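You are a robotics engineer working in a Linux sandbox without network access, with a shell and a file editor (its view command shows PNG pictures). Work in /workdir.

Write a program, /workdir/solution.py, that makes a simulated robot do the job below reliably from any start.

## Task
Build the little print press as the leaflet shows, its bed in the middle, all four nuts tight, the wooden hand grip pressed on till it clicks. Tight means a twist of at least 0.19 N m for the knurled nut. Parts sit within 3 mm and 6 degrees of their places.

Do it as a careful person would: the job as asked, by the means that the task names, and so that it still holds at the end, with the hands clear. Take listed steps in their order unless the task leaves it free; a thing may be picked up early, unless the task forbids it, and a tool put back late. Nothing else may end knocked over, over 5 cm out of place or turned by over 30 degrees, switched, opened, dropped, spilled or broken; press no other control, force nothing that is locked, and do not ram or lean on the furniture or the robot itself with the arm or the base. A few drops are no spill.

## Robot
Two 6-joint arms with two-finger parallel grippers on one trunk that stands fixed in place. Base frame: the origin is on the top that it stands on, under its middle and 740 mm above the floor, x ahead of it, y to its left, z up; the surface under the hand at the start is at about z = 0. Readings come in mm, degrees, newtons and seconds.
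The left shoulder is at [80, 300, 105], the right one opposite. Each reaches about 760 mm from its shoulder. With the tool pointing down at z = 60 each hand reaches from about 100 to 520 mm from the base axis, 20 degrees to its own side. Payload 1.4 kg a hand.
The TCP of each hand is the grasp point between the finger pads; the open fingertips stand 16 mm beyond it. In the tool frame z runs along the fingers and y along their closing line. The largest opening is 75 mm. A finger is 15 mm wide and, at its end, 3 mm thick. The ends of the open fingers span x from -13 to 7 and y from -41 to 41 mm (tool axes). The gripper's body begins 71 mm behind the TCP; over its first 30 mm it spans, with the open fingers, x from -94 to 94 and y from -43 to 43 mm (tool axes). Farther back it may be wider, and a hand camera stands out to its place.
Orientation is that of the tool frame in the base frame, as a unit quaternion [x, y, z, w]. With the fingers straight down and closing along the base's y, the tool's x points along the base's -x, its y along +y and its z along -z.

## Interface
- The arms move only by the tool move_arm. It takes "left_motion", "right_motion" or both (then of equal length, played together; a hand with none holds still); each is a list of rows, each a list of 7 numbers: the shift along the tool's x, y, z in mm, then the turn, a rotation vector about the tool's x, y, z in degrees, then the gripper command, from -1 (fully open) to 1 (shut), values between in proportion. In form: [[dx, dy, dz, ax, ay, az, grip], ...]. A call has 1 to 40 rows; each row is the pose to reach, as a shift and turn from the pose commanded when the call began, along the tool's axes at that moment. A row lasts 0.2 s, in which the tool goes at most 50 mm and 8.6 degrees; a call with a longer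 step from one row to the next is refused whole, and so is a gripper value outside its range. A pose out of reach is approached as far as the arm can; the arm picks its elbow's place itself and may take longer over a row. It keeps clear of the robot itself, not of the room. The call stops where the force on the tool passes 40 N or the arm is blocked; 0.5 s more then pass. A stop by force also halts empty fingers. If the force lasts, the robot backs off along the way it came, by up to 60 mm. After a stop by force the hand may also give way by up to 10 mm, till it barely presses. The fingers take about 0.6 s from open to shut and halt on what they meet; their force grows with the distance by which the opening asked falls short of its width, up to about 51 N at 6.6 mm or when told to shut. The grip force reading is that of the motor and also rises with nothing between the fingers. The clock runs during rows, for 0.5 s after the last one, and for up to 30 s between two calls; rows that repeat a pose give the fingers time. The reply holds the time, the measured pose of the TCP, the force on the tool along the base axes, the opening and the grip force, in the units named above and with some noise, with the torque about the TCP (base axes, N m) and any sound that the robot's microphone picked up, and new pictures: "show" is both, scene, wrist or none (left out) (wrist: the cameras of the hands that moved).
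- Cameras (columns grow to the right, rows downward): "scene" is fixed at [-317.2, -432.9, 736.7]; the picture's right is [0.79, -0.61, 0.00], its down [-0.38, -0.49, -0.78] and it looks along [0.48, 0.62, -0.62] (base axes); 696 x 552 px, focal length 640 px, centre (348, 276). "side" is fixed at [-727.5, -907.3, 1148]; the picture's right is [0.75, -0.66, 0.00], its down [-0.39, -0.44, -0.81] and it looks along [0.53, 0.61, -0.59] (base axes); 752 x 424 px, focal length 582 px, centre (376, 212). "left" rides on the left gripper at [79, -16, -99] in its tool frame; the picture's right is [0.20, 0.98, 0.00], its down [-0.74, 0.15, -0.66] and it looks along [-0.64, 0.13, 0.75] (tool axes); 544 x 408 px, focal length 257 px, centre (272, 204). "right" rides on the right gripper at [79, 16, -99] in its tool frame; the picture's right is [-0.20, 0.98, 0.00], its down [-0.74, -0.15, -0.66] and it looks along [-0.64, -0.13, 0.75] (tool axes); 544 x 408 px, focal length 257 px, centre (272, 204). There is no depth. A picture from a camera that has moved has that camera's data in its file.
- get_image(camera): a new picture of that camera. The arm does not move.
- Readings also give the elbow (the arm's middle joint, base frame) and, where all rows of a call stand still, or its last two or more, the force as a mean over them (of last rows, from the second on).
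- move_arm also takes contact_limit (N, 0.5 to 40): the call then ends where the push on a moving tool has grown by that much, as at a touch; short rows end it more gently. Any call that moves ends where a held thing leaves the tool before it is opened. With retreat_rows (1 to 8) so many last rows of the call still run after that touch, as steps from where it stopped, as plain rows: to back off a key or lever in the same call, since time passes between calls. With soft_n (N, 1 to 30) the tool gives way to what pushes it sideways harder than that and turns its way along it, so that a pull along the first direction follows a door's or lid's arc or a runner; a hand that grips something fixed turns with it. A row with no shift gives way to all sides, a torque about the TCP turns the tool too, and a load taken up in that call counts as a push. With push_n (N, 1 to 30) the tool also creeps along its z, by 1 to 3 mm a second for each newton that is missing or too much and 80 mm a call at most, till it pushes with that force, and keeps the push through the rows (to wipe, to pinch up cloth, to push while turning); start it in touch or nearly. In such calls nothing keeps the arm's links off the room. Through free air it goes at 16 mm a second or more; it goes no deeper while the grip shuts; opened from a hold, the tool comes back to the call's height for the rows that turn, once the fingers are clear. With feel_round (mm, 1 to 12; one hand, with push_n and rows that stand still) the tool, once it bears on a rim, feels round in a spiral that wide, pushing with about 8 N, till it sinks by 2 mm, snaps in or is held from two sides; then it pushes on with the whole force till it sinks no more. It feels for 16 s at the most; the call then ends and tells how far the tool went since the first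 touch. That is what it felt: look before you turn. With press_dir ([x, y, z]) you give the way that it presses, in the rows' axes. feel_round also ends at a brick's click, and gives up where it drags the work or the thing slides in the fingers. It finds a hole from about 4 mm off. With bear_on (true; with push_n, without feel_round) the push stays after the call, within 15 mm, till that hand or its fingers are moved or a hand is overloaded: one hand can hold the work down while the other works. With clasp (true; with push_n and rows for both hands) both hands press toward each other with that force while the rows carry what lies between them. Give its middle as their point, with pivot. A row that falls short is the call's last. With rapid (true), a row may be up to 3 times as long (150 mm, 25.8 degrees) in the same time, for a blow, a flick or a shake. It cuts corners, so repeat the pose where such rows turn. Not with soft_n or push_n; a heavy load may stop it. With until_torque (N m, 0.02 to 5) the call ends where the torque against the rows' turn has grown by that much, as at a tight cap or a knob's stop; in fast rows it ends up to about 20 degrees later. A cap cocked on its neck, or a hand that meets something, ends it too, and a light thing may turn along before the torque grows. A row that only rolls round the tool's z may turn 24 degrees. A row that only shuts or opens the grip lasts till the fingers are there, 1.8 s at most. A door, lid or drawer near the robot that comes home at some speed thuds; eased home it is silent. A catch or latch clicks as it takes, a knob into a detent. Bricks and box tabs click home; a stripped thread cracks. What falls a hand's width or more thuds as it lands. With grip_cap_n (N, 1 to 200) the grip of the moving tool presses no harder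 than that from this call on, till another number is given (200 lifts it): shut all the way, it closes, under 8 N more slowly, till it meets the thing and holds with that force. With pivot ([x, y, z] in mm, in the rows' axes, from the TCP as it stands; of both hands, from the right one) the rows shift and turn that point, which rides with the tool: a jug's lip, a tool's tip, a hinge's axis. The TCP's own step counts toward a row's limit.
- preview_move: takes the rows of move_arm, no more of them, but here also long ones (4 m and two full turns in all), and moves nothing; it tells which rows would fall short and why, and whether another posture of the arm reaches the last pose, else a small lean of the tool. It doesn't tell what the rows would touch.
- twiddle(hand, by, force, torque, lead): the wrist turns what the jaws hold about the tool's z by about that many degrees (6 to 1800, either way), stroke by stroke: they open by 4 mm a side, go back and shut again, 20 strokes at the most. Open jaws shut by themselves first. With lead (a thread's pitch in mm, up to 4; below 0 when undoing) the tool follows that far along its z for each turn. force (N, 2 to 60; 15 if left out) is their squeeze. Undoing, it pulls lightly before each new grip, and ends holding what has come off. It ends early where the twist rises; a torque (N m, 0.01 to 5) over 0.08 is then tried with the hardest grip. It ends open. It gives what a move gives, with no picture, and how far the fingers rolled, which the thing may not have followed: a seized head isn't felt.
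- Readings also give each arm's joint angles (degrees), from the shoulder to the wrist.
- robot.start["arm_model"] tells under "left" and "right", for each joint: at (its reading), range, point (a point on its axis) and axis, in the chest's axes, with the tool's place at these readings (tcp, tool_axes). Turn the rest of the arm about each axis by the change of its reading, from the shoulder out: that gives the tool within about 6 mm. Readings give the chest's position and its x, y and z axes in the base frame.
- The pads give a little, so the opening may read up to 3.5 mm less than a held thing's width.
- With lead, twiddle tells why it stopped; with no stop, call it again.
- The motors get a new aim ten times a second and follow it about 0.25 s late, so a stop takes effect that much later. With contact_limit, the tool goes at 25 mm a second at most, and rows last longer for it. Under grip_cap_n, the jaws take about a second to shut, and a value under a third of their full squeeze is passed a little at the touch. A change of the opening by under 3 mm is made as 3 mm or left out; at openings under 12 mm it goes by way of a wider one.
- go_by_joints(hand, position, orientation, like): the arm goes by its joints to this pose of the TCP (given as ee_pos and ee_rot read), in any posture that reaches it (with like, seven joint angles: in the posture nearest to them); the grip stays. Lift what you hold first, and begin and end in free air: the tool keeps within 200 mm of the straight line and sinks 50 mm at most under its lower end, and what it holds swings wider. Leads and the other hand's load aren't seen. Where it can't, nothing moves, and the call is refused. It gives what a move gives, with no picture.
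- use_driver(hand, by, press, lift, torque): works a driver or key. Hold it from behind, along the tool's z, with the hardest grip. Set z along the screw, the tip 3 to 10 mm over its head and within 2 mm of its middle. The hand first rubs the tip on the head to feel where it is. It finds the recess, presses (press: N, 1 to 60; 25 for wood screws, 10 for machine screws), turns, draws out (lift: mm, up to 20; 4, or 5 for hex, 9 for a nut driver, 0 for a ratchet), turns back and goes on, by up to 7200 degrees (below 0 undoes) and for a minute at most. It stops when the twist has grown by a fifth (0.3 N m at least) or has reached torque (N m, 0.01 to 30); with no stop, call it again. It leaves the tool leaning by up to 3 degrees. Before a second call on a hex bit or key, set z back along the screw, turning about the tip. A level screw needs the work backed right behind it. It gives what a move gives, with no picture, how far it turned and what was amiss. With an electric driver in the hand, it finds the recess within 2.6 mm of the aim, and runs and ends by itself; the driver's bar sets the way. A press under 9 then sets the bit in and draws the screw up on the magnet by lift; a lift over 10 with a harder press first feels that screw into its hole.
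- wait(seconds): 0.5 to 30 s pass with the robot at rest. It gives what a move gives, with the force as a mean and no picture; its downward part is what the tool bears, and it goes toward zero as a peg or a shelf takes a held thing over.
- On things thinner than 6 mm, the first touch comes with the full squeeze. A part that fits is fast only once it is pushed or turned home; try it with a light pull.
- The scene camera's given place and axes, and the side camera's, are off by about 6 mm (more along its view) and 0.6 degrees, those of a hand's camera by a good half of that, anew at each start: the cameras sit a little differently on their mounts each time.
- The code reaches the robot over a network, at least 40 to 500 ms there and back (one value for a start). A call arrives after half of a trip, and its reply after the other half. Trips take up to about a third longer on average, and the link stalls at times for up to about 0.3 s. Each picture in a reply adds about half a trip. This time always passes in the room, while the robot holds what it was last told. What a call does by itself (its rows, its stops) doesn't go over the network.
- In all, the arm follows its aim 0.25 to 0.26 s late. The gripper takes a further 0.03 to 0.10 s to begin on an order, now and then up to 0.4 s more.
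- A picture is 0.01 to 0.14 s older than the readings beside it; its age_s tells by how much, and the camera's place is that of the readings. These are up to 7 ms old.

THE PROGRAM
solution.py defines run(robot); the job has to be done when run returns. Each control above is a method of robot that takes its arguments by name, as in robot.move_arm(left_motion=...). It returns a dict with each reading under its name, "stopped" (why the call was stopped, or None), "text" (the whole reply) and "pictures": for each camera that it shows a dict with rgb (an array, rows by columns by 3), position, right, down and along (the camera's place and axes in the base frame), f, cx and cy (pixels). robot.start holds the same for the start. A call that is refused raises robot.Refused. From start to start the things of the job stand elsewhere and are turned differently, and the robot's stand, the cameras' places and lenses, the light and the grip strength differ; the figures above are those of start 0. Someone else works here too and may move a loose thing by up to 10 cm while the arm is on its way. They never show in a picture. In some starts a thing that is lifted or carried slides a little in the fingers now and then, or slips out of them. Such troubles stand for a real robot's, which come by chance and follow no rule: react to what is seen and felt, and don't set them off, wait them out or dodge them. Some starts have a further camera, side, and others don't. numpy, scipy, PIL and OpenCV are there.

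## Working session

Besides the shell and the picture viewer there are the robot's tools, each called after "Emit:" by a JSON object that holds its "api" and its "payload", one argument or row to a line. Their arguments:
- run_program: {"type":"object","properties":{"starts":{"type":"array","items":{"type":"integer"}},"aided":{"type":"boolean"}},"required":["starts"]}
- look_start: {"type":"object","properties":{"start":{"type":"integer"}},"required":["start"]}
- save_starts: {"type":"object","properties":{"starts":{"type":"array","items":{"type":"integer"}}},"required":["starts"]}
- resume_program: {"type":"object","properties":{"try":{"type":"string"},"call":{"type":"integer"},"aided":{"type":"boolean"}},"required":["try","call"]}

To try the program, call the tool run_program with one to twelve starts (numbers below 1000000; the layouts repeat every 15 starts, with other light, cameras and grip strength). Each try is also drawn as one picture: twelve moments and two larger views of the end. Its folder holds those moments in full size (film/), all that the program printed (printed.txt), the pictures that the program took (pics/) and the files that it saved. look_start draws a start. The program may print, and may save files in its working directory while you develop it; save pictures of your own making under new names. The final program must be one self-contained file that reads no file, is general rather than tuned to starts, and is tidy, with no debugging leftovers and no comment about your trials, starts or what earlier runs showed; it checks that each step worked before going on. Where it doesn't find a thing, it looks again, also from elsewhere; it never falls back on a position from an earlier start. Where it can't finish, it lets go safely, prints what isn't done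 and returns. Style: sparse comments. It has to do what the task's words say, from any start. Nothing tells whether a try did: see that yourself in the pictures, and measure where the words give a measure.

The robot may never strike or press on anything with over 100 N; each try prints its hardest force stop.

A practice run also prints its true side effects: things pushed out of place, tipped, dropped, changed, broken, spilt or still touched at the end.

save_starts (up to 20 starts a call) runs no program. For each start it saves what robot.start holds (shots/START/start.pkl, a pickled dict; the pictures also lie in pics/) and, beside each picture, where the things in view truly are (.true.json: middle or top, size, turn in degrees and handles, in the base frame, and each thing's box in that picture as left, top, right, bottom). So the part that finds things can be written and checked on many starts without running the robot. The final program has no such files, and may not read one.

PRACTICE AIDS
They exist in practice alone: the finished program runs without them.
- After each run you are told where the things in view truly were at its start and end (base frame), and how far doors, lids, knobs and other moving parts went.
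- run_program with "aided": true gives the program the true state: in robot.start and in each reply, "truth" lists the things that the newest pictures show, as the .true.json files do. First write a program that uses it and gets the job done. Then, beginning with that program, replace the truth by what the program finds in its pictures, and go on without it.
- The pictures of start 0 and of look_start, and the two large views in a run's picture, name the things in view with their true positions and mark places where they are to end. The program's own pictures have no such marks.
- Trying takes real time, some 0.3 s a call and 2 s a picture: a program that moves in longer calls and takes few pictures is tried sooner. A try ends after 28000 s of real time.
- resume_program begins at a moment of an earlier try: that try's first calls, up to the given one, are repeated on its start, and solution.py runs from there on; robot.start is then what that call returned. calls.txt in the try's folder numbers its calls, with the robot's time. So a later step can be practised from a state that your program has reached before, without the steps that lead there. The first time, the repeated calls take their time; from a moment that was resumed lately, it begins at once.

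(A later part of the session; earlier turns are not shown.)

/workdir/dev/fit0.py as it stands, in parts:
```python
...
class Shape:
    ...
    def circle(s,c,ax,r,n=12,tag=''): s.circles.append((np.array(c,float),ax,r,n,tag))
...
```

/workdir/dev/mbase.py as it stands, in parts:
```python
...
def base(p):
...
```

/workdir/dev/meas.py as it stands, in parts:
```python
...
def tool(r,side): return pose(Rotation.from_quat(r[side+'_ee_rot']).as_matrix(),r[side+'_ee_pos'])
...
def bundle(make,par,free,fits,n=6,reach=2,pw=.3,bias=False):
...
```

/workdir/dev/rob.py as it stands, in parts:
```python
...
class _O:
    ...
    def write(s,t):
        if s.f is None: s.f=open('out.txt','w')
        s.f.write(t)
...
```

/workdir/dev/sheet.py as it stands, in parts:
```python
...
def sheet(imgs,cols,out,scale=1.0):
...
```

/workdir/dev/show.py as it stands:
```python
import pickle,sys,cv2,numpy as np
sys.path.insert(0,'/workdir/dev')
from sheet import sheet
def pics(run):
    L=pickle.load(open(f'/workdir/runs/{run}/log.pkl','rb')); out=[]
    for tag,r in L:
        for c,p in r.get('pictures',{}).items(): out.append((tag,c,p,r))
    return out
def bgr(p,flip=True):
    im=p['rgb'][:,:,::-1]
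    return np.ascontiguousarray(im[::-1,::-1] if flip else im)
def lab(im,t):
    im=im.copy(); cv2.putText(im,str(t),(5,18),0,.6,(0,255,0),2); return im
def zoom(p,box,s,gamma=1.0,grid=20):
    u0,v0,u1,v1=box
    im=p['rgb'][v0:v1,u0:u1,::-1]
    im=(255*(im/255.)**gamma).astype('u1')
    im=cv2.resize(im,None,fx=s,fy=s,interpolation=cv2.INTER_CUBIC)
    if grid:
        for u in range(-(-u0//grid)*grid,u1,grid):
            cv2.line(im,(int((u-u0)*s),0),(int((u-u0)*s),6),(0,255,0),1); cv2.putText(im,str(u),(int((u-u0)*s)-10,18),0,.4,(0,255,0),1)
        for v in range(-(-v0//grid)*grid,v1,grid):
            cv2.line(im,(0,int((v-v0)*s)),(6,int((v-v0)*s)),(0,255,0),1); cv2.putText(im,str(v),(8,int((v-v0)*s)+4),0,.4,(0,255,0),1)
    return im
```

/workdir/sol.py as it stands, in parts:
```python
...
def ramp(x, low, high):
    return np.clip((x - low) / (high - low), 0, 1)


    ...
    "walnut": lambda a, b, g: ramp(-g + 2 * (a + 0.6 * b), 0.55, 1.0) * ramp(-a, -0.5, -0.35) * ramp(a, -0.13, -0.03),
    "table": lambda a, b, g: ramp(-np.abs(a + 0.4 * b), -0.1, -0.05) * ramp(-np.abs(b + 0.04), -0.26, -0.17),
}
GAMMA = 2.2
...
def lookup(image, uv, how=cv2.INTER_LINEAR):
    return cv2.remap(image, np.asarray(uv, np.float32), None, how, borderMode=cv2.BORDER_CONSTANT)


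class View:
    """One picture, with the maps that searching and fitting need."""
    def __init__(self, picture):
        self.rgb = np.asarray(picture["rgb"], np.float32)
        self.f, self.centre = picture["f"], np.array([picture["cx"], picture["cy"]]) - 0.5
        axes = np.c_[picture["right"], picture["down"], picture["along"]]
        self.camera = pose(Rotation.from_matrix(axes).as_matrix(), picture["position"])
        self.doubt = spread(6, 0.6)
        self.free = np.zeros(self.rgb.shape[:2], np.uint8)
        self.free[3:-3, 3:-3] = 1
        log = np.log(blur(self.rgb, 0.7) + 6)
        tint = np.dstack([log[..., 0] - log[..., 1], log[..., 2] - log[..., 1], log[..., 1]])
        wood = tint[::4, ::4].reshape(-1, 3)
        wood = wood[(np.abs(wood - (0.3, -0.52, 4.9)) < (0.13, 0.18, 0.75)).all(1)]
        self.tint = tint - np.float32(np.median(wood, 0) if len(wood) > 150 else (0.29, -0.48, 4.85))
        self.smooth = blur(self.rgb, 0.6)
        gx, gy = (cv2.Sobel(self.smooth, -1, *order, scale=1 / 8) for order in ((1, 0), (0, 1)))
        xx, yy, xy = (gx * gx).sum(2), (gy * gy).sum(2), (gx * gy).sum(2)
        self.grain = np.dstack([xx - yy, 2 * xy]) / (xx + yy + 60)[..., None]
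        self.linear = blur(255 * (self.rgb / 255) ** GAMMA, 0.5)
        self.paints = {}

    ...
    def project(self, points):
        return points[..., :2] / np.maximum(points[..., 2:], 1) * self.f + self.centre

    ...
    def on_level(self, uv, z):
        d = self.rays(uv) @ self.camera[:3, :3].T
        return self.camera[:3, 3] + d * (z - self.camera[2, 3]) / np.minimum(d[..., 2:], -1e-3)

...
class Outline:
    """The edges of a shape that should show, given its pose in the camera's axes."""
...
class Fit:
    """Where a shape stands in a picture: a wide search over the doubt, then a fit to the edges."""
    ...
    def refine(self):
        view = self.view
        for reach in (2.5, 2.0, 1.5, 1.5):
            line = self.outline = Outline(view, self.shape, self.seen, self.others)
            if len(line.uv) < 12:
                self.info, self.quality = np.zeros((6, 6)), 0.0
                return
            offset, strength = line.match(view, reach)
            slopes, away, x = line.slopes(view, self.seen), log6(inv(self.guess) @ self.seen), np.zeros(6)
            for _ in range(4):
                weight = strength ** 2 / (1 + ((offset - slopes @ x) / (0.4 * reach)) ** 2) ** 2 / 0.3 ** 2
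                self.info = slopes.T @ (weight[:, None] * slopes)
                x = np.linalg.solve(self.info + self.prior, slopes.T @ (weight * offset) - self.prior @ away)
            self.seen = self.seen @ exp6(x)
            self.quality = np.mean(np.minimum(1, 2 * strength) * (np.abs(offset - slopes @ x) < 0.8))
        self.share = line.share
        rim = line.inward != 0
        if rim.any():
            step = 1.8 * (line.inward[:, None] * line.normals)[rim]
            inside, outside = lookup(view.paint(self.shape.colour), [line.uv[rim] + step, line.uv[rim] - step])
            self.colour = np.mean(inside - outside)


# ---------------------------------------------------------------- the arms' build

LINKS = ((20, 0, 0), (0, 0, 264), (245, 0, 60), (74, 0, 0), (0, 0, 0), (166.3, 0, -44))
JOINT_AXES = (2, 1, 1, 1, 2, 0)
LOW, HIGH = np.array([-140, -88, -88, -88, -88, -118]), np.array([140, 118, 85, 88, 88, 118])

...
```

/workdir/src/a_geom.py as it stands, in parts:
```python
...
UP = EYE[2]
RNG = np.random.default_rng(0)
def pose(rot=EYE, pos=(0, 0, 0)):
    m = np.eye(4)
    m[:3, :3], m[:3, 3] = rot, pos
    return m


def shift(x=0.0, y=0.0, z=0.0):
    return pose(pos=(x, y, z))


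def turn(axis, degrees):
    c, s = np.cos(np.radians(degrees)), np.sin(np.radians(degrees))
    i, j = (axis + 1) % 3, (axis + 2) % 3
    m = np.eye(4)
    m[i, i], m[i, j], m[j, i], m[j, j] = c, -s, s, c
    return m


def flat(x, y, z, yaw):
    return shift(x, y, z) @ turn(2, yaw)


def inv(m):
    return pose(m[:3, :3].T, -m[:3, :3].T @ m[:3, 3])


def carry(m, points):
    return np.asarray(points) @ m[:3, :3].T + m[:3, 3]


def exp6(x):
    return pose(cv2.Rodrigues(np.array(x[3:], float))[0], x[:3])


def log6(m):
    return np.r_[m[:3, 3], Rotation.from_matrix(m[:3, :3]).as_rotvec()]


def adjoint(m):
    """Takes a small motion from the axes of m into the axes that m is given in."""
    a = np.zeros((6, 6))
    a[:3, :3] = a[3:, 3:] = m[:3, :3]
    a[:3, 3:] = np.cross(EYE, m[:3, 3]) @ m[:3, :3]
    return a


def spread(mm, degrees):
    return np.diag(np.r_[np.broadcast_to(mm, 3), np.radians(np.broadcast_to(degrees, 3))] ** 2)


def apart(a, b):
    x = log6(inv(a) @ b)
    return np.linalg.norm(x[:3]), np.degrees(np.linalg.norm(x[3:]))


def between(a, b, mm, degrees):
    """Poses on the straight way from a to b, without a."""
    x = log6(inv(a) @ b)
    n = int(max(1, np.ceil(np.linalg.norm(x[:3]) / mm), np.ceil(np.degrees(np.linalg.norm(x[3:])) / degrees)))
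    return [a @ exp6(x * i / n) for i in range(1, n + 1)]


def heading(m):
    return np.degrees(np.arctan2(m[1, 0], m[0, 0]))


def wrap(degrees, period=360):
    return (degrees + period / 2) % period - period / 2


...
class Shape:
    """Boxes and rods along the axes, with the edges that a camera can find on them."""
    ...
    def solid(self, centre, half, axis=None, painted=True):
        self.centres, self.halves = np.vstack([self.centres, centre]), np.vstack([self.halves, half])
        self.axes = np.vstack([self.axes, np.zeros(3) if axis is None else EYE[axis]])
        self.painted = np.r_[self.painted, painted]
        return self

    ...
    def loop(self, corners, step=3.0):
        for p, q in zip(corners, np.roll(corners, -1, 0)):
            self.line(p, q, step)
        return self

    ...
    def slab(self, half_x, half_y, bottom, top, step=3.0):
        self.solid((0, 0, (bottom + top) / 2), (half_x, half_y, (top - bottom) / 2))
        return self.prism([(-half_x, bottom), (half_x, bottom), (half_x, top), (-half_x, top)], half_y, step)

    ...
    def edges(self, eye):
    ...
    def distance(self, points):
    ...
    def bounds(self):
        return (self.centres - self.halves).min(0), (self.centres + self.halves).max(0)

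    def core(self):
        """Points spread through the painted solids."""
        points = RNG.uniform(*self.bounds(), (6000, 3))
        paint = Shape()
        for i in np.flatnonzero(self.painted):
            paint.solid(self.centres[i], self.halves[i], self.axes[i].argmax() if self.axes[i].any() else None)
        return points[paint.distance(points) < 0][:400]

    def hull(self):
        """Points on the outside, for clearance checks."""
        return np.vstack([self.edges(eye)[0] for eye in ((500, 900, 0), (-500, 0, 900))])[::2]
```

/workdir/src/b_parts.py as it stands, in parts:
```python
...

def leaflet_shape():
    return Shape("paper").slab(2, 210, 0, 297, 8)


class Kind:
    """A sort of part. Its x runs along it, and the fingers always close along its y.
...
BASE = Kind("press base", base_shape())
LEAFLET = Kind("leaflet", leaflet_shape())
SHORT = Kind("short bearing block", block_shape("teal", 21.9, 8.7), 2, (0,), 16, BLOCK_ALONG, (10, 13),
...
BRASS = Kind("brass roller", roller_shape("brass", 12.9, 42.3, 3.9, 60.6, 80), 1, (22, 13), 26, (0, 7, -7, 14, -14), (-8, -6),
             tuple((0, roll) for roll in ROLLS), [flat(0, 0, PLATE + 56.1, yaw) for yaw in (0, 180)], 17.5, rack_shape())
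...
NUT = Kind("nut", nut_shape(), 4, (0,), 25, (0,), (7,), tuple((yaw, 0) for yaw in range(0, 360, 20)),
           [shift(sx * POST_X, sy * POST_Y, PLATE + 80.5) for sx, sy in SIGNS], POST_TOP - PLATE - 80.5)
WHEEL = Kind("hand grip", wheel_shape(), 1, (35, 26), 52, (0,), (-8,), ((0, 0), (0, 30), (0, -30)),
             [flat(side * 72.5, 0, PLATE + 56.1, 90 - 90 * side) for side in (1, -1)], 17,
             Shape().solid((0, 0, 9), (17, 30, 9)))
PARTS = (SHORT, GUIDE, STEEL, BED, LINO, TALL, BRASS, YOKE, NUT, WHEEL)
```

View /workdir/v/a.png

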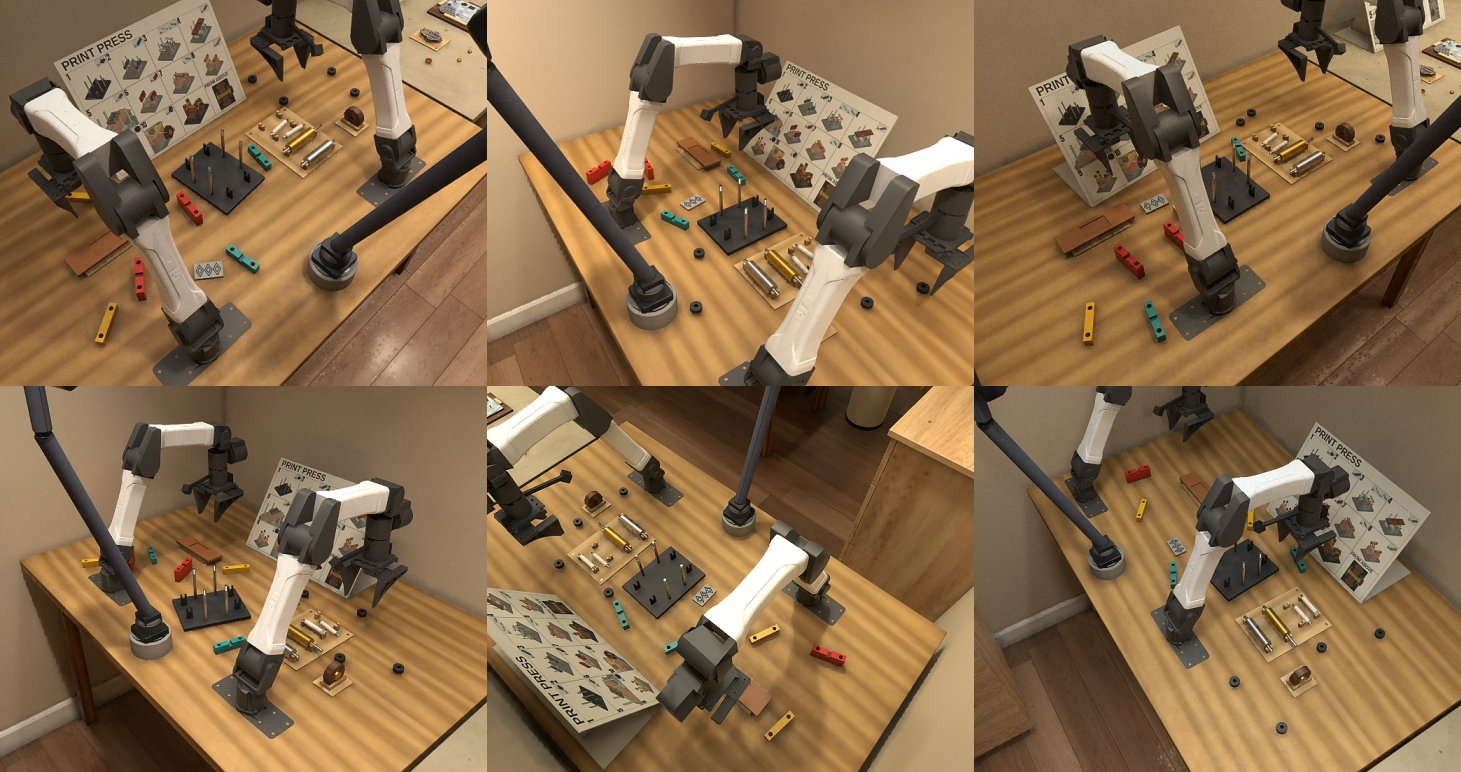

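```bash
cd /workdir; cat > src/d_body.py <<'E'


# ---------------------------------------------------------------- the arms' build

LINKS = ((20, 0, 0), (0, 0, 264), (245, 0, 60), (74, 0, 0), (0, 0, 0), (166.3, 0, -44))
JOINT_AXES = (2, 1, 1, 1, 2, 0)
LOW, HIGH = np.array([-173, -88, -88, -88, -88, -118]), np.array([148, 118, 85, 88, 88, 118])
OPEN = 75.0
# A finger's cross-sections: z, front x, back x, thickness.
FINGER = np.array([(16, 7.5, -5, 3), (2, 7.5, -17.3, 5), (-7, 7.5, -23.3, 6.5), (-31, 8, -41, 15.2),
                   (-53, 9, -67, 25), (-63, 10, -90, 25)])
# Balls round the arm: the joint that carries each, its centre and its radius.
LINK_BALLS = ((1, (0, 0, 190), 38), (2, (0, 0, 0), 50), (2, (55, 0, 55), 48), (2, (120, 0, 60), 38), (2, (185, 0, 60), 38),
              (3, (0, 0, 0), 46), (3, (40, 0, 40), 36), (3, (74, 0, 55), 38), (3, (74, 0, 0), 38))


def frames(foot, q):
    """The frame of each joint, and last that of the tool."""
    m, out = shift(*foot), []
    for axis, angle, link in zip(JOINT_AXES, q, LINKS):
        m = m @ turn(axis, angle)
        out.append(m)
        m = m @ shift(*link)
    return out + [m @ turn(1, 90)]


def joints(foot, tool):
    """The joint angles for tool poses; a pose out of reach gets a stretched elbow."""
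    wrist = tool[..., :3, :] @ (-44, 0, -166.3, 1) - foot
    swing = np.arctan2(wrist[..., 1], wrist[..., 0])
    c, s = np.cos(swing)[..., None], np.sin(swing)[..., None]
    ahead, aside = c * tool[..., 0, :] + s * tool[..., 1, :], c * tool[..., 1, :] - s * tool[..., 0, :]
    pitch = np.arctan2(-tool[..., 2, 2], ahead[..., 2])
    out = np.hypot(wrist[..., 0], wrist[..., 1]) - 20 - 74 * np.cos(pitch)
    up, fore = wrist[..., 2] + 74 * np.sin(pitch), np.hypot(245, 60)
    bend = np.arccos(np.clip((out ** 2 + up ** 2 - 264 ** 2 - fore ** 2) / (2 * 264 * fore), -1, 1))
    shoulder = np.arctan2(out, up) - np.arctan2(fore * np.sin(bend), 264 + fore * np.cos(bend))
    elbow = bend - np.arctan2(245, 60)
    return np.degrees(np.stack([swing, shoulder, elbow, pitch - shoulder - elbow, np.arcsin(np.clip(aside[..., 2], -1, 1)),
                                np.arctan2(aside[..., 0], aside[..., 1])], -1))


def leeway(foot, q):
    """Degrees left to the nearest joint limit, or to a nearly stretched elbow."""
    q = q * (np.sign(foot[1]), 1, 1, 1, 1, 1)
    return np.minimum(np.minimum(q - LOW, HIGH - q).min(-1), (q[..., 2] + 56) / 2)


def jacobian(chain):
    """The tool's motion in its own axes for a degree of each joint."""
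    back = inv(chain[-1])
    return np.radians(np.transpose([adjoint(back @ m)[:, 3 + axis] for m, axis in zip(chain, JOINT_AXES)]))


def gravity_load(chain):
    """Rough torque of the arm's weight on the shoulder, elbow and first two wrist joints (N m)."""
    at = [m[:3, 3] for m in chain]
    masses = (((at[1] + at[2]) / 2, 10), ((at[2] + at[3]) / 2, 10), (at[4], 7), (carry(chain[6], (-35, 0, -90)), 8))
    return np.array([np.cross(sum((p - at[j]) * weight for p, weight in masses[j - 1:]), -UP) @ chain[j][:3, JOINT_AXES[j]]
                     for j in range(1, 5)]) / 1000


def finger_points():
    points = []
    for z in np.linspace(16, -63, 18):
        front, back, thick = (np.interp(-z, -FINGER[:, 0], FINGER[:, i]) for i in (1, 2, 3))
        points += [(x, y, z, 0) for x in np.linspace(back, front, int((front - back) / 5) + 2) for y in (0, thick)]
        points += [(x, y, z, 0) for y in np.linspace(0, thick, int(thick / 5) + 2)[1:-1] for x in (back, front)]
    return np.array(points)


FINGER_POINTS = finger_points()
PALM = np.array([(x, y, z, 6) for x in np.linspace(-87, 4, 12) for y in np.linspace(-44, 44, 12) for z in (-69, -82)
                 if z == -69 or abs(y) == 44 or x in (-87, 4)])


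def housing_balls(sign):
    """The gripper's motor, the camera and its stick."""
    return np.array([(-44, 0, -105, 36), (-44, 0, -140, 36), (5, -8 * sign, -125, 16), (30, -11 * sign, -120, 14),
                     (55, -14 * sign, -115, 14), (85, -17 * sign, -107, 25)], float)


def hand_balls(sign, gap):
    finger = FINGER_POINTS + (0, gap / 2, 0, 0)
    return np.vstack([finger, finger * (1, -1, 1, 1), PALM, housing_balls(sign)])


def link_balls(chain):
    return np.array([(*carry(chain[j], centre), radius) for j, centre, radius in LINK_BALLS])


def placed(m, balls):
    return np.c_[carry(m, balls[:, :3]), balls[:, 3]]


def finger_outline():
    """The open fingers' outline as the hand camera sees it."""
    shape = Shape()
    for side in (1, -1):
        inner = [(x, side * OPEN / 2, z) for x, z in ((7, 16), (-4.8, 16), (-17.3, 2), (-23.3, -7), (-37.3, -27))]
        outer = [(7, side * (OPEN / 2 + y), z) for y, z in ((0, 16), (2.55, 16), (6.35, -7), (15.1, -31))]
        for corners in (inner, outer):
            for p, q in zip(corners, corners[1:]):
                shape.line(p, q, 1.4)
    return shape


def trunk_shape(feet):
    shape = Shape().solid((0, 0, 30), (58, 58, 30), 2).solid((-10, 0, 400), (42, 42, 400), 2)
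    for x, y, z in feet:
        shape.solid((x, y, 32), (42, 42, 32), 2).solid((x + 8, y, z), (52, 52, 45), 2).solid((x, y, 2), (40, 102, 2))
    return shape


class Room:
    """What one arm has to keep clear of."""

    FAR = 36.0

    def __init__(self, arm, obstacles, left_edge):
        self.arm, self.left_edge = arm, left_edge
        self.obstacles = [(shape, inv(at)) for shape, at in obstacles]
        boxes = np.array([carry(at, shape.corners()) for shape, at in obstacles])
        self.lows, self.highs = boxes.min(1), boxes.max(1)

    def gap_to(self, balls):
        points, radii = balls[:, :3], balls[:, 3]
        low, high = points - (radii + self.FAR)[:, None], points + (radii + self.FAR)[:, None]
        least = self.FAR
        for i in np.flatnonzero(((self.lows < high.max(0)) & (self.highs > low.min(0))).all(1)):
            near = ((high > self.lows[i]) & (low < self.highs[i])).all(1)
            if near.any():
                shape, back = self.obstacles[i]
                least = min(least, (shape.distance(carry(back, points[near])) - radii[near]).min())
        return least

    def clearance(self, q, hand):
        chain = frames(self.arm.foot, q)
        hand, links = placed(chain[-1], hand), link_balls(chain)
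        both = np.vstack([hand, links])
        own = carry(inv(chain[1]), hand[:, :3])
        own[:, 2] -= np.clip(own[:, 2], 0, 264)
        return min((both[:, 2] - both[:, 3]).min(), self.left_edge - (both[:, 1] + both[:, 3]).max(),
                   (np.linalg.norm(own, axis=1) - hand[:, 3]).min() - 40, self.gap_to(hand), self.gap_to(links))

    def route(self, start, goal, hand):
        """Joint angles to pass on a clear way from start to goal, or None."""
        ends = [(frames(self.arm.foot, q)[-1][:3, 3], self.clearance(q, hand) - 1.5) for q in (start, goal)]

        def clear(a, b):
            length, t = np.radians(np.abs(b - a)) @ (480, 450, 400, 260, 190, 110) + 1, 0.0
            while t < 1:
                q = a + t * (b - a)
                tcp = frames(self.arm.foot, q)[-1][:3, 3]
                spare = self.clearance(q, hand) - min(16, *(c + 0.2 * np.linalg.norm(tcp - p) for p, c in ends))
                if spare < 0:
                    return False
                t += (spare + 9) / length
            return True

        def tucked(q, share):
            return q + share * (np.r_[q[0], -8, -8, 75, 0, q[5]] - q)

        shares = sorted(itertools.product((0, 0.2, 0.45, 0.7, 1), repeat=2), key=sum)
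        ways = [[tucked(start, a), tucked(goal, b)] for a, b in shares]
        ways += [[tucked(q, RNG.random()) + RNG.normal(0, (12, 14, 14, 10, 12, 25)) for q in (start, goal)] for _ in range(120)]
        for way in ways:
            stops = [start] + way + [goal]
            if leeway(self.arm.foot, np.array(way)).min() >= min(4, *leeway(self.arm.foot, np.array([start, goal]))) \
                    and all(clear(a, b) for a, b in zip(stops, stops[1:]) if np.any(a != b)):
                return stops
        return None
E
python - <<'E'
s=open('/workdir/src/a_geom.py').read()
s=s.replace('''    def core(self):''','''    def corners(self):
        return np.array(list(itertools.product(*np.transpose(self.bounds()))))

    def core(self):''')
s=s.replace('''        return np.vstack([self.edges(eye)[0] for eye in ((500, 900, 0), (-500, 0, 900))])[::2]''','''        points = np.vstack([self.edges(eye)[0] for eye in ((500, 900, 0), (-500, 0, 900))])[::2]
        return np.c_[points, np.zeros(len(points))]''')
open('/workdir/src/a_geom.py','w').write(s)
s=open('/workdir/src/c_vision.py').read()
s=s.replace('''    "table": lambda a, b, g: ramp(-np.abs(a + 0.4 * b), -0.1, -0.05) * ramp(-np.abs(b + 0.04), -0.26, -0.17),
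''','''    "paper": lambda a, b, g: ramp(b - a, 0.3, 0.48) * ramp(g, -0.7, -0.4),
''')
s=s.replace('''        self.doubt = spread(6, 0.6)
''','')
a=s.index("        self.share = line.share\n        rim")
s=s[:a]+'''        self.share = line.share
        if self.shape.colour:
            self.weigh_colour()

    def weigh_colour(self):
        """How much more of the paint lies inside the outline than just outside it."""
        view, line = self.view, self.outline
        rim = line.inward != 0
        if rim.any():
            inward = (line.inward[:, None] * line.normals)[rim]
            inside, deeper, outside = lookup(view.paint(self.shape.colour), [line.uv[rim] + k * inward for k in (2, 5, -2.5)])
            self.colour = np.mean(np.maximum(inside, deeper) - outside)
'''
open('/workdir/src/c_vision.py','w').write(s)
E
cat > src/e_arm.py <<'E'


# ---------------------------------------------------------------- moving an arm

class Trouble(Exception):
    """A step did not work out."""


# What is unknown of an arm: joint offsets, give under weight, passing errors (degrees), the camera's seat.
ARM_DOUBT = np.r_[np.full(6, 2.2), 0.2, 0.25, 0.8, 0.8, np.full(6, 0.25), 0.4, 0.4, 0.4, np.radians([0.3, 0.3, 0.3])]
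PASSING = slice(10, 16)


class Arm:
    """One arm. Poses are true ones unless called read: the errors between them are learnt from pictures."""

    def __init__(self, robot, side, errors):
        self.robot, self.side, self.errors = robot, side, errors
        self.sign = 1 if side == "left" else -1
        self.foot = np.add(robot.start["chest position"], (60, 300 * self.sign, 0))
        self.take(robot.start)
        self.sent, self.opening, self.load, self.last_seen = self.read, OPEN, None, self.read_q
        self.seat = inv(self.read) @ View(robot.start["pictures"][side]).camera

    def take(self, reply):
        def reading(name):
            return reply[f"{self.side}_{name}"]
        self.read = pose(Rotation.from_quat(reading("ee_rot")).as_matrix(), reading("ee_pos"))
        self.read_q, self.gap = joints(self.foot, self.read), reading("finger_gap")
        self.force, self.moment = np.array(reading("force")), np.array(reading("moment"))

    def error_terms(self, q):
        return np.c_[np.eye(6), np.eye(6)[:, 1:5] * gravity_load(frames(self.foot, q)), np.eye(6)]

    @property
    def q(self):
        return self.read_q + self.error_terms(self.read_q) @ self.errors[:16]

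    @property
    def at(self):
        return frames(self.foot, self.q)[-1]

    @property
    def mount(self):
        return self.seat @ exp6(self.errors[16:])

    def leeway(self, tools):
        return leeway(self.foot, joints(self.foot, tools) - (self.q - self.read_q))

    def as_read(self, q):
        read = q
        for _ in range(2):
            read = q - self.error_terms(read) @ self.errors[:16]
        return frames(self.foot, read)[-1]

    def hand(self, gap=None):
        balls = hand_balls(self.sign, self.gap if gap is None else gap)
        return np.vstack([balls, placed(self.load.local, self.load.kind.hull)]) if self.load else balls

    def body(self, q):
        """The arm as an obstacle for the other one."""
        chain, shape = frames(self.foot, q), Shape()
        hand = np.vstack([housing_balls(self.sign), [(-42, 0, -65, 68), (-8, 28, -15, 36), (-8, -28, -15, 36)]])
        upper = placed(chain[1], np.array([(0, 0, 65, 42), (0, 0, 130, 38)]))
        for *centre, radius in np.vstack([upper, link_balls(chain), placed(chain[-1], hand)]):
            shape.solid(centre, (radius,) * 3, 2)
        return shape

    def play(self, reads, mm=45.0, degrees=8.0, free=True, **options):
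        """Go through these read poses. Tells whether the arm got to the end without a stop."""
        path = []
        for read in reads:
            path += between(path[-1] if path else self.sent, read, mm, degrees)
        while path:
            chunk, path = path[:40], path[40:]
            moves = [log6(inv(self.sent) @ read) for read in chunk]
            rows = [np.r_[x[:3], np.degrees(x[3:]), 1 - 2 * self.opening / OPEN].tolist() for x in moves]
            reply = self.robot.move_arm(**{f"{self.side}_motion": rows}, **options)
            self.take(reply)
            if reply["stopped"] or "out of reach" in reply["text"]:
                note("  stop", self.side, reply["stopped"], self.force, [t for t in reply["text"].split("\n") if "reach" in t])  #D
                self.sent = self.read
                return False
            self.sent = chunk[-1]
        if free:
            # Part of what the arm fell short by will last: allow for it in the next move.
            short = log6(inv(self.sent) @ self.read)
            self.sent = self.sent @ exp6(short * np.repeat((np.clip(np.linalg.norm(short[:3]) / 3, 0.45, 0.9), 0.45), 3))
        return True

    def line(self, tool, mm=12.0, degrees=4.0, **options):
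        steps = between(self.at, tool, 25, 10)
        return self.play([self.as_read(joints(self.foot, step)) for step in steps], mm, degrees, **options)

    def follow(self, stops, pace=1.0):
        """Go through these joint angles, easing in and out of each."""
        reads = []
        for a, b in zip(stops, stops[1:]):
            if np.any(a != b):
                mm, degrees = apart(frames(self.foot, a)[-1], frames(self.foot, b)[-1])
                n = int(max(mm / 27, degrees / 5.5, np.abs(b - a).max() / 6) / pace) + 2
                reads += [self.as_read(a + (b - a) * (3 - 2 * t) * t * t) for t in np.arange(1, n + 1) / n]
        return self.play(reads)

    def settle(self, tool, tolerance, way=UP, points=((0, 0, 16),), tries=5):
        """Nudge the arm till these points of the tool lie true, above all across the given way."""
        for _ in range(tries + 1):
            off = carry(self.at, points) - carry(tool, points)
            miss = np.linalg.norm(off - 0.6 * np.outer(off @ way, way), axis=1).max()
            if miss < tolerance or _ == tries:
                return miss
            self.line(tool)

    def fingers(self, opening, **options):
        self.opening = opening
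        self.play([self.sent] * 2, free=False, **options)

    def rest(self):
        self.take(self.robot.wait(seconds=0.5))

    def picture(self):
        self.rest()
        view = View(self.robot.get_image(camera=self.side)["pictures"][self.side])
        return view

    def calibrate(self):
        """Find the camera's true seat from the outline of the open fingers."""
        doubt = adjoint(self.seat) @ spread((2, 2, 4), 0.12) @ adjoint(self.seat).T
        fit = Fit(self.picture(), finger_outline(), inv(self.seat), doubt)
        note("calibrate", self.side, fit.quality, log6(self.seat @ fit.seen)[:3])  #D
        if fit.quality > 0.65:
            self.seat = inv(fit.seen)
        return fit.quality > 0.65

    def mask(self, view):
        """Rule out the hand's own parts in its picture."""
        back = inv(self.mount)
        for side in (1, -1):
            for pair in zip(FINGER, FINGER[1:]):
                view.cover(carry(back, [(x, side * (self.gap / 2 + y), z) for z, front, rear, thick in pair
                                        for x in (front, rear) for y in (0, thick + 1)]), 3)
        view.cover(carry(back, [(x, y, z) for x in (10, -93) for y in (-52, 52) for z in (-61, -90)]), 4)
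E
cat > src/f_scene.py <<'E'


# ---------------------------------------------------------------- knowing where things are

class Thing:
    """A thing on the table (no parent), on the base or in a hand; local is its pose there."""

    def __init__(self, kind, local):
        self.kind, self.local, self.parent = kind, local, None
        self.sure, self.done = True, False

    @property
    def at(self):
        return self.parent.at @ self.local if self.parent else self.local


def leaflet_pose(x, y, yaw):
    return flat(x, y, 0, yaw) @ turn(1, 22)


class Leaflet:
    """Finds the standing leaflet by letting every picture vote for its outline."""

    def __init__(self):
        places = itertools.product(range(390, 620, 10), range(-330, 331, 15), range(-24, 25, 4))
        self.poses = np.array([leaflet_pose(*place) for place in places], np.float32)
        self.votes = np.zeros(len(self.poses))
        rim = [((0, y, z), (0, 0, way)) for y in np.linspace(-190, 190, 9) for z, way in ((0, 1), (297, -1))]
        rim += [((0, side * 210, z), (0, -side, 0)) for z in np.linspace(25, 270, 6) for side in (1, -1)]
        self.points = np.float32([[np.add(p, np.multiply(way, side * d)) for p, way in rim for d in (7, 16)] for side in (1, -1)])

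    def vote(self, view, free):
        seen = np.float32(inv(view.camera)) @ self.poses
        paint = np.where(free, view.paint("paper"), np.nan).astype(np.float32)
        inside, outside = (cv2.remap(paint, np.float32(view.project(p @ seen[:, :3, :3].transpose(0, 2, 1) + seen[:, None, :3, 3])),
                                     None, cv2.INTER_NEAREST, borderValue=np.nan) for p in self.points)
        self.votes += np.nansum(inside - outside, 1)

    def obstacles(self):
        return [(LEAFLET, self.poses[self.votes.argmax()].astype(float))] if self.votes.max() > 12 else []


class Scene:
    """The things found so far, and one Kalman filter for the errors of both arms and the base's pose."""

    def __init__(self, robot):
        self.robot = robot
        self.state = np.zeros(2 * len(ARM_DOUBT) + 6)
        self.doubt = np.diag(np.r_[ARM_DOUBT, ARM_DOUBT, np.zeros(6)] ** 2)
        self.slots = {side: np.arange(len(ARM_DOUBT)) + i * len(ARM_DOUBT) for i, side in enumerate(("left", "right"))}
        self.arms = [Arm(robot, side, self.state[slot[0]:slot[-1] + 1]) for side, slot in self.slots.items()]
        self.things, self.base, self.leaflet = [], None, Leaflet()
        self.fixtures = [(trunk_shape([arm.foot for arm in self.arms]), np.eye(4))]

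    def other(self, arm):
        return self.arms[arm is self.arms[0]]

    def of(self, kind):
        return [thing for thing in self.things if thing.kind is kind]

    def missing(self):
        return [kind for kind in (BASE,) + PARTS if sum(thing.sure for thing in self.of(kind)) < kind.count]

    def room(self, arm, skip=(), parked=False):
        other = self.other(arm)
        obstacles = [(thing.kind.shape, thing.at) for thing in self.things if thing not in skip and thing is not arm.load]
        obstacles += self.fixtures + self.leaflet.obstacles() + [(other.body(park_joints(other) if parked else other.q), np.eye(4))]
        # Beyond the things the table may end at a wall.
        return Room(arm, obstacles, max([415] + [thing.at[1, 3] + 125 for thing in self.things if thing.parent is None]))

    def cover(self, view, shape, at, margin):
        for centre, half in zip(shape.centres, shape.halves):
            view.cover(carry(inv(view.camera) @ at, centre + half * np.array(list(itertools.product((1, -1), repeat=3)))), margin)

    def glance(self, picture):
        """Use a fixed camera's picture to find the leaflet."""
        view = View(picture)
        for arm in self.arms:
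            self.cover(view, arm.body(arm.q), np.eye(4), 1)
        self.leaflet.vote(view, view.free > 0)

    def look(self, arm):
        view = arm.picture()
        keep = np.exp(-np.linalg.norm(arm.read_q - arm.last_seen) / 30 - 0.01)
        passing = self.slots[arm.side][PASSING]
        self.state[passing] *= keep
        self.doubt[passing] *= keep
        self.doubt[:, passing] *= keep
        self.doubt[passing, passing] += (1 - keep ** 2) * ARM_DOUBT[PASSING] ** 2
        arm.last_seen = arm.read_q
        view.camera = arm.at @ arm.mount
        arm.mask(view)
        self.cover(view, self.other(arm).body(self.other(arm).q), np.eye(4), 1)
        note_view(view, arm)  #D
        return view

    def slopes(self, arm, view, thing, at):
        """How the filter's state moves a thing in the picture, in the thing's own axes."""
        slopes, slot = np.zeros((6, len(self.state))), self.slots[arm.side]
        from_camera = -adjoint(inv(at) @ view.camera)
        slopes[:, slot[16:]] = from_camera
        if thing is None or thing.parent is not arm:
            tool_slopes = jacobian(frames(arm.foot, arm.q)) @ arm.error_terms(arm.read_q)
            slopes[:, slot[:16]] = from_camera @ adjoint(inv(arm.mount)) @ tool_slopes
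        if thing and self.base in (thing, thing.parent):
            slopes[:, -6:] = adjoint(inv(at) @ self.base.at)
        return slopes

    def occluders(self, view, thing):
        back = inv(view.camera)
        near = [t for t in self.things if t is not thing and t.sure and (thing is None or apart(t.at, thing.at)[0] < 200)]
        return [(t.kind.shape, back @ t.at) for t in near]

    def learn(self, arm, view, thing, fit, own):
        """Share out what a fit tells between the filter and the thing, whose own doubt is given."""
        slopes, size = self.slopes(arm, view, thing, thing.at), thing.kind.size
        ray = inv(fit.seen)[:3, 3]
        far = np.linalg.norm(ray)
        noise = np.linalg.inv(fit.info + np.linalg.inv(spread(300, 300))) + spread(far / 1300, far / size / 8)
        noise[:3, :3] += np.outer(ray, ray) * (0.25 * far / view.f / size) ** 2
        surprise = log6(inv(thing.at) @ view.camera @ fit.seen)
        weights = np.linalg.inv(slopes @ self.doubt @ slopes.T + own + noise)
        strain = surprise @ weights @ surprise
        note("   learn", thing.kind.name, "d", surprise[:3], np.degrees(surprise[3:]), "strain %.1f" % strain)  #D
        if strain > 60:
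            return False
        gain = self.doubt @ slopes.T @ weights
        self.state += gain @ surprise
        self.doubt -= gain @ slopes @ self.doubt
        self.doubt = (self.doubt + self.doubt.T) / 2
        thing.local = thing.local @ exp6(own @ weights @ surprise)
        if self.base:
            self.base.local = self.base.local @ exp6(self.state[-6:])
            self.state[-6:] = 0
        view.camera = arm.at @ arm.mount
        return True

    def measure(self, arm, view, thing, own, least=0.55):
        """Fit a thing where it is expected. Tells whether it was there."""
        if thing is self.base:
            self.doubt[-6:, -6:] += own
            own = np.zeros((6, 6))
        slopes = self.slopes(arm, view, thing, thing.at)
        doubt = slopes @ self.doubt @ slopes.T + own + spread(0.4, 0.4)
        fit = Fit(view, thing.kind.shape, inv(view.camera) @ thing.at, doubt, self.occluders(view, thing))
        note_fit("measure", thing.kind, fit)  #D
        good = fit.quality > least and (fit.colour > 0.15 or thing.parent is not None or thing is self.base)
        return good and self.learn(arm, view, thing, fit, own)

    def in_view(self, view, thing):
        seen = inv(view.camera) @ thing.at
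        if not 0 < seen[2, 3] < np.linalg.norm(seen[:3, 3]) < 250 + 2 * thing.kind.size:
            return False
        return Outline(view, thing.kind.shape, seen, self.occluders(view, thing)).share > (0.5 if thing is self.base else 0.8)

    def scan(self, arm, view, things):
        """Check these loose things if the picture shows them, then search it for what is missing."""
        for thing in sorted(things, key=lambda t: -t.kind.size):
            if thing.parent is None and self.in_view(view, thing):
                thing.sure = self.measure(arm, view, thing, lying_doubt(thing.kind, 2.5, 3))
        for kind in self.missing():
            self.search(arm, view, kind)

    def search(self, arm, view, kind):
        free = view.free.copy()
        for shape, at in [(t.kind.shape, t.at) for t in self.things if t.sure] + self.leaflet.obstacles() + self.fixtures[:1]:
            self.cover(view, shape, at, 1)
        mask, view.free = np.uint8(view.paint(kind.shape.colour) > 0.45) * view.free, free
        mask = cv2.morphologyEx(mask, cv2.MORPH_OPEN, np.ones((2, 2)))
        mask = cv2.morphologyEx(mask, cv2.MORPH_CLOSE, np.ones((13, 13) if kind is BASE else (3, 3)))
        count, labels, stats, _ = cv2.connectedComponentsWithStats(mask)
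        for label in 1 + np.argsort(-stats[1:, cv2.CC_STAT_AREA])[:12]:
            if stats[label, cv2.CC_STAT_AREA] > 40 and kind in self.missing():
                fits = [self.fit_anew(arm, view, kind, at) for at in guesses(view, kind, np.argwhere(labels == label)[:, ::-1])]
                fit = max(fits, key=lambda f: f.quality + 0.3 * f.colour, default=None)
                if fit and fit.quality > 0.66 and fit.colour > 0.3 and fit.share > (0.5 if kind is BASE else 0.75):
                    self.adopt(arm, view, kind, fit)

    def fit_anew(self, arm, view, kind, at):
        slopes, ray = self.slopes(arm, view, None, at), (inv(at) @ view.camera)[:3, 3]
        doubt = spread(2 + kind.size / 25, (1, 1, 7))
        doubt[3:, 3:] += (slopes @ self.doubt @ slopes.T)[3:, 3:]
        doubt[:3, :3] += np.outer(ray, ray) * 0.035 ** 2
        fit = Fit(view, kind.shape, inv(view.camera) @ at, doubt, self.occluders(view, None))
        note_fit("anew", kind, fit)  #D
        return fit

    def adopt(self, arm, view, kind, fit):
        """Take a new find for a thing that had gone astray, or else for one not seen before."""
        at = view.camera @ fit.seen
        level = min(kind.levels, key=lambda z: abs(z - at[2, 3]))
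        thing = Thing(kind, flat(*at[:2, 3], level, heading(at)))
        if any(t.sure and t.kind.shape.distance(carry(inv(t.at) @ thing.at, kind.core)).min() < -4 for t in self.things):
            return
        own = lying_doubt(kind, 30, 20)
        if kind is BASE:
            old, self.base = self.base, thing
            self.doubt[-6:], self.doubt[:, -6:] = 0, 0
            self.doubt[-6:, -6:], own = own, np.zeros((6, 6))
        if not self.learn(arm, view, thing, fit, own):
            self.base = old if kind is BASE else self.base
            return
        astray = min((t for t in self.of(kind) if not t.sure), key=lambda t: apart(t.at, thing.at)[0], default=None)
        if astray:
            astray.local, astray.parent, astray.sure = thing.local, None, True
            self.base = astray if kind is BASE else self.base
        else:
            self.things.append(thing)
            if kind.stand and level == kind.levels[0]:
                self.fixtures.append((kind.stand, flat(*thing.at[:2, 3], 0, heading(thing.at))))
        note("found", kind.name, thing.at[:3, 3], heading(thing.at), "again" if astray else "")  #D


def lying_doubt(kind, mm, degrees):
    """The doubt about a thing that lies level, maybe on a stand."""
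    return spread((mm, mm, 4 if len(kind.levels) > 1 else 0.2), (1.5 if kind.rolls else 0.2, 0.2, degrees))


def guesses(view, kind, pixels):
    """Poses at which a thing of this kind would make a patch like this one."""
    level, patch = kind.levels[0], np.cov(pixels.T) + 0.3 * np.eye(2)
    middle = view.on_level(pixels.mean(0), level + kind.core[:, 2].mean())
    if np.linalg.norm(middle - view.camera[:3, 3]) > 300 + 2 * kind.size:
        return []
    options = []
    for yaw in (0,) if kind is NUT else range(0, 180, 6):
        at = flat(*middle[:2], level, yaw)
        model = np.cov(view.project(carry(inv(view.camera) @ at, kind.core)).T)
        ratios = np.log(np.linalg.eigvals(np.linalg.solve(model, patch)).real)
        options.append((np.hypot(ratios.mean(), 1.5 * np.ptp(ratios)), yaw, at))
    options.sort(key=lambda option: option[0])
    best = options[:1]
    if kind in (BASE, WHEEL):
        for option in options:
            if all(abs(wrap(option[1] - yaw, 180)) > 20 for _, yaw, _ in best) and len(best) < (6 if kind is BASE else 2):
                best.append(option)
    flips = (0, 180) if kind in (BRASS, WHEEL) else (0,)
    return [at @ turn(2, flip) for _, _, at in best for flip in flips] if best[0][0] < 1.6 else []


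def park_joints(arm):
    return np.array([8.0 * arm.sign, -25, 12, 78, 0, 0])
E
python - <<'E'
s=open('/workdir/src/b_parts.py').read()
s=s.replace('''def leaflet_shape():
    return Shape("paper").slab(2, 210, 0, 297, 8)


''','').replace('LEAFLET = Kind("leaflet", leaflet_shape())','LEAFLET = Shape().solid((0, 0, 148), (10, 220, 158)).solid((45, 0, 148), (45, 220, 158))')
open('/workdir/src/b_parts.py','w').write(s)
E
cat > src/0_debug.txt <<'E'
E
rm src/0_debug.txt
cat > dev/build.sh <<'E'
cd /workdir; cat src/*.py > sol.py; printf '\nfrom dbg import note, note_view, note_fit\n' >> sol.py
cat src/*.py | grep -v '#D$' > final.py
E
cat > dev/dbg.py <<'E'
import numpy as np, cv2, os, time, pickle
np.set_printoptions(precision=2,suppress=True,linewidth=200)
class G: f=None; n=0; view=None; img=None; quiet=False; calls=0; clock=0; save=True; t0=time.time(); fits=[]
def fmt(a):
    if isinstance(a,(float,np.floating)): return '%.2f'%a
    return str(a)
def note(*a):
    if G.quiet: return
    if G.f is None: G.f=open('out.txt','w')
    G.f.write('[%d %.0f] '%(G.calls,G.clock)+' '.join(fmt(x) for x in a)+'\n'); G.f.flush()
def flush():
    if G.img is not None and G.save:
        os.makedirs('views',exist_ok=True); cv2.imwrite('views/%03d.jpg'%G.n,G.img[::-1,::-1],[1,92]); G.img=None
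def note_view(view,arm):
    flush(); G.n+=1; G.view=view
    im=(255*(view.rgb[:,:,::-1]/255.)**.8).astype('u1'); G.img=cv2.resize(im,None,fx=2,fy=2,interpolation=cv2.INTER_CUBIC)
    note('view',G.n,arm.side,'tcp',arm.at[:3,3],'gap',arm.gap,'q',arm.read_q.round())
def note_fit(tag,kind,fit):
    import sol
    at=fit.view.camera@fit.seen
    G.fits.append((tag,kind.name,fit.quality,fit.colour,fit.share,at))
    note('  ',tag,kind.name,'q %.2f c %.2f s %.2f'%(fit.quality,fit.colour,fit.share),at[:3,3].round(1),'yaw %.1f'%sol.heading(at),'far %.0f'%np.linalg.norm(fit.seen[:3,3]))
    if G.img is not None and (tag!='anew' or fit.quality>.55):
        col=(0,255,0) if fit.quality>.62 else (255,0,255)
        for q in sol.Outline(fit.view,fit.shape,fit.seen,fit.others).uv: cv2.circle(G.img,tuple(np.int32(np.round(((q+.5)*2-.5)*16))),9,col,-1,cv2.LINE_AA,4)
class Spy:
    def __init__(s,robot): s.r=robot; s.start=robot.start; s.Refused=robot.Refused; s.L=[('start',{},robot.start)]
    def __getattr__(s,name):
        def call(**k):
            r=getattr(s.r,name)(**k); G.calls+=1; G.clock=r.get('clock',G.clock); s.L.append((name,k,r))
            snd=[l for l in r['text'].split('\n') if 'sound' in l or 'hear' in l or 'microphone' in l]
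            if snd: note('SOUND',snd)
            return r
        return call
    def save(s): flush(); pickle.dump(s.L,open('log.pkl','wb'))
E
sh dev/build.sh; cd dev; cat > t5.py <<'E'
from meas import *
import dbg; dbg.G.quiet=True
class R:
    pass
ims=[]
for s in list(range(15)):
    R.start=pickle.load(open(f'/workdir/shots/{s}/start.pkl','rb')); t0=time.time(); sc=Scene(R)
    for c in ('scene','side'):
        if c in R.start['pictures']: sc.glance(R.start['pictures'][c])
    P=sc.leaflet.poses[sc.leaflet.votes.argmax()]; print(s,P[:3,3],heading(P).round(),sc.leaflet.votes.max().round(1),list(R.start['pictures']),round(time.time()-t0,1))
    v=View(R.start['pictures']['scene']); im=np.ascontiguousarray(v.rgb[:,:,::-1].astype('u1'))
    uv=v.project(carry(inv(v.camera)@P,[(0,-210,0),(0,210,0),(0,210,297),(0,-210,297)])); cv2.polylines(im,[np.int32(uv)],True,(0,255,0),1,cv2.LINE_AA)
    ims.append(cv2.resize(im,None,fx=.42,fy=.42,interpolation=cv2.INTER_AREA))
sheet(ims,5,'/workdir/v/a.png')
E
python t5.py
```

```text
0 [550. 180.   0.] 0.0 39.7 ['scene', 'right', 'left', 'side'] 0.9
1 [470.   0.   0.] 4.0 30.2 ['scene', 'right', 'left', 'side'] 0.8
2 [510. -15.   0.] 0.0 47.5 ['scene', 'right', 'left', 'side'] 0.8
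3 [510.  60.   0.] -4.0 39.8 ['scene', 'right', 'left', 'side'] 0.7
4 [530. 180.   0.] 0.0 27.6 ['scene', 'right', 'left', 'side'] 0.8
5 [460. 150.   0.] 8.0 32.1 ['scene', 'right', 'left', 'side'] 0.8
6 [530.  45.   0.] 0.0 30.2 ['scene', 'right', 'left', 'side'] 0.8
7 [ 520. -105.    0.] 4.0 24.7 ['scene', 'right', 'left', 'side'] 0.8
8 [510.  15.   0.] 0.0 45.6 ['scene', 'right', 'left', 'side'] 0.7
9 [530.   0.   0.] -4.0 26.2 ['scene', 'right', 'left', 'side'] 0.8
10 [ 540. -270.    0.] 4.0 33.6 ['scene', 'right', 'left', 'side'] 0.7
11 [450. 135.   0.] 0.0 38.5 ['scene', 'right', 'left', 'side'] 0.7
12 [500.  30.   0.] -4.0 29.8 ['scene', 'right', 'left', 'side'] 0.8
13 [520. 195.   0.] 0.0 28.8 ['scene', 'right', 'left', 'side'] 0.6
14 [ 490. -240.    0.] 4.0 38.1 ['scene', 'right', 'left', 'side'] 0.6
```

View /workdir/v/a.png

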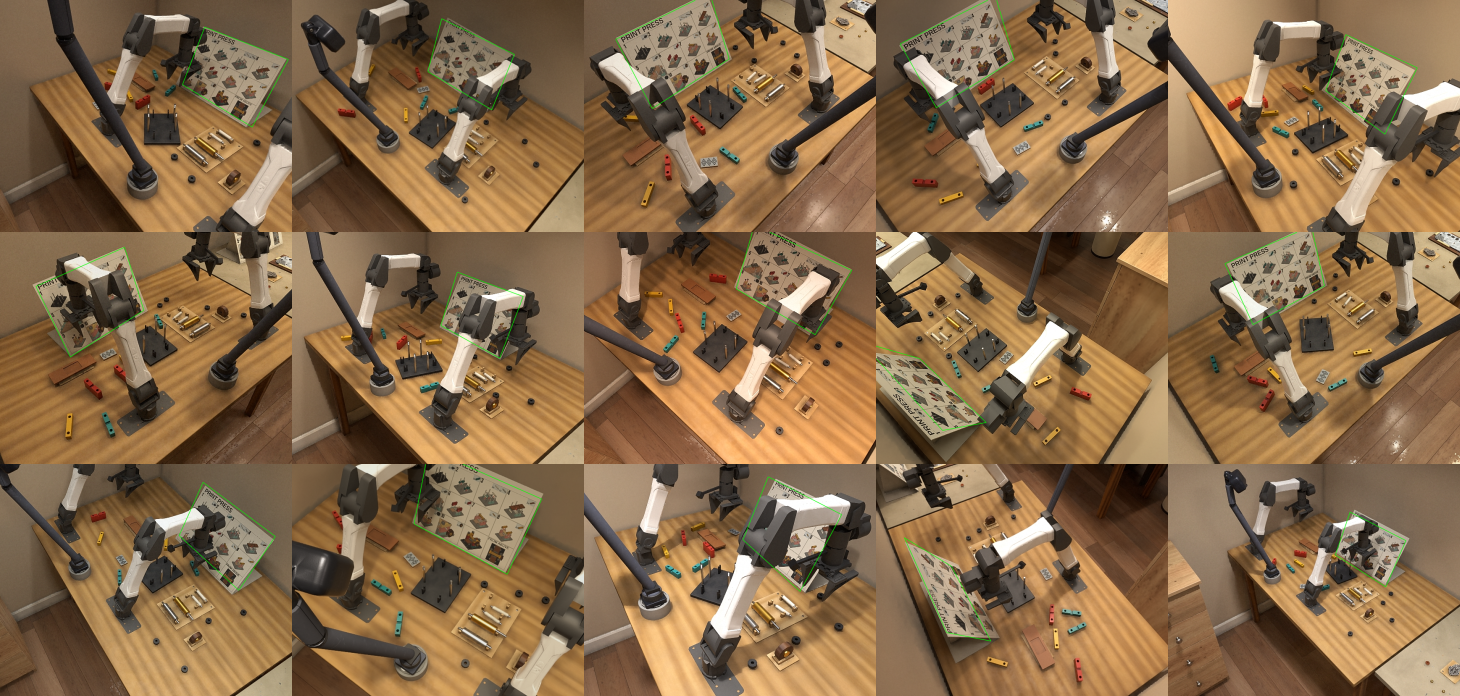

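```bash
cd /workdir/dev; cat > t6.py <<'E'
from meas import *
import dbg; dbg.G.quiet=True
class R: pass
def leaf(w=210,h=297,tilt=22,z0=0):
    return Shape('paper').solid((0,0,-500),(1,1,1)).loop(carry(shift(z=z0)@turn(1,tilt),[(0,-w,0),(0,w,0),(0,w,h),(0,-w,h)]),9.1)
Fs=[]
for s in list(range(15)):
    R.start=pickle.load(open(f'/workdir/shots/{s}/start.pkl','rb')); sc=Scene(R)
    for c in ('scene','side'): sc.glance(R.start['pictures'][c])
    P=sc.leaflet.poses[sc.leaflet.votes.argmax()].astype(float)@turn(1,-22)
    for c in ('scene','side'):
        v=View(R.start['pictures'][c])
        for arm in sc.arms: sc.cover(v,arm.body(arm.q),np.eye(4),1)
        M=inv(v.camera)@P; A=adjoint(inv(M)); f=Fit(v,leaf(),M,spread((15,15,.5),(.1,.1,4))+A@spread(5,.4)@A.T); f.s=s; Fs.append(f)
par=dict(w=210,h=297,tilt=22)
for k in range(3):
    par=bundle(leaf,par,list(par),Fs,n=5,reach=5,pw=.001)
    Fs2=[Fit(f.view,leaf(**par),f.guess,np.linalg.inv(f.prior)) for f in Fs]
    Fs=Fs2; print(np.array([f.quality for f in Fs]))
for f in Fs[::2]: at=f.view.camera@f.seen; print(at[:3,3].round(),round(heading(at)),end='; ')
E
python t6.py
```

```text
w=210.00(0.35) h=294.57(0.35) tilt=23.42(0.10) bias 0.00 rms 0.256
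[0.85 0.92 0.67 0.78 0.78 0.89 0.79 0.79 1.   0.7  0.75 0.71 0.72 0.86 0.71 0.74 0.62 0.66 0.79 0.91 0.6  0.66 0.74 0.82 0.94 0.9  0.62 0.84 0.68 0.88]
w=210.97(0.36) h=292.46(0.34) tilt=24.80(0.10) bias 0.00 rms 0.255
[0.82 0.89 0.65 0.8  0.8  0.81 0.76 0.85 1.   0.74 0.73 0.74 0.77 0.77 0.66 0.75 0.92 0.7  0.81 0.97 0.61 0.72 0.73 0.83 0.94 0.9  0.62 0.85 0.7  0.85]
w=214.03(0.36) h=289.08(0.34) tilt=27.74(0.10) bias 0.00 rms 0.234
[0.85 0.94 0.83 0.93 0.89 0.91 0.92 0.84 0.97 0.96 0.86 0.74 0.88 0.78 0.8  0.99 0.94 0.79 0.88 1.   0.84 0.86 0.75 0.93 1.   0.88 0.91 0.94 0.87 0.8 ]
[513. 189.  26.] 1; [482.  19.  -5.] 1; [505. -15.  10.] -1; [499.  71.  18.] -1; [504. 191.  15.] -2; [443. 150.  20.] 9; [512.  26.  10.] 0; [ 502. -109.   28.] 3; [509.  -9. -26.] 1; [514.   1.  15.] -3; [ 496. -272.   27.] 4; [454. 150.  -4.] 1; [523.  23.   5.] -3; [498. 189.  -1.] 1; [ 480. -237.   38.] 5; 
```

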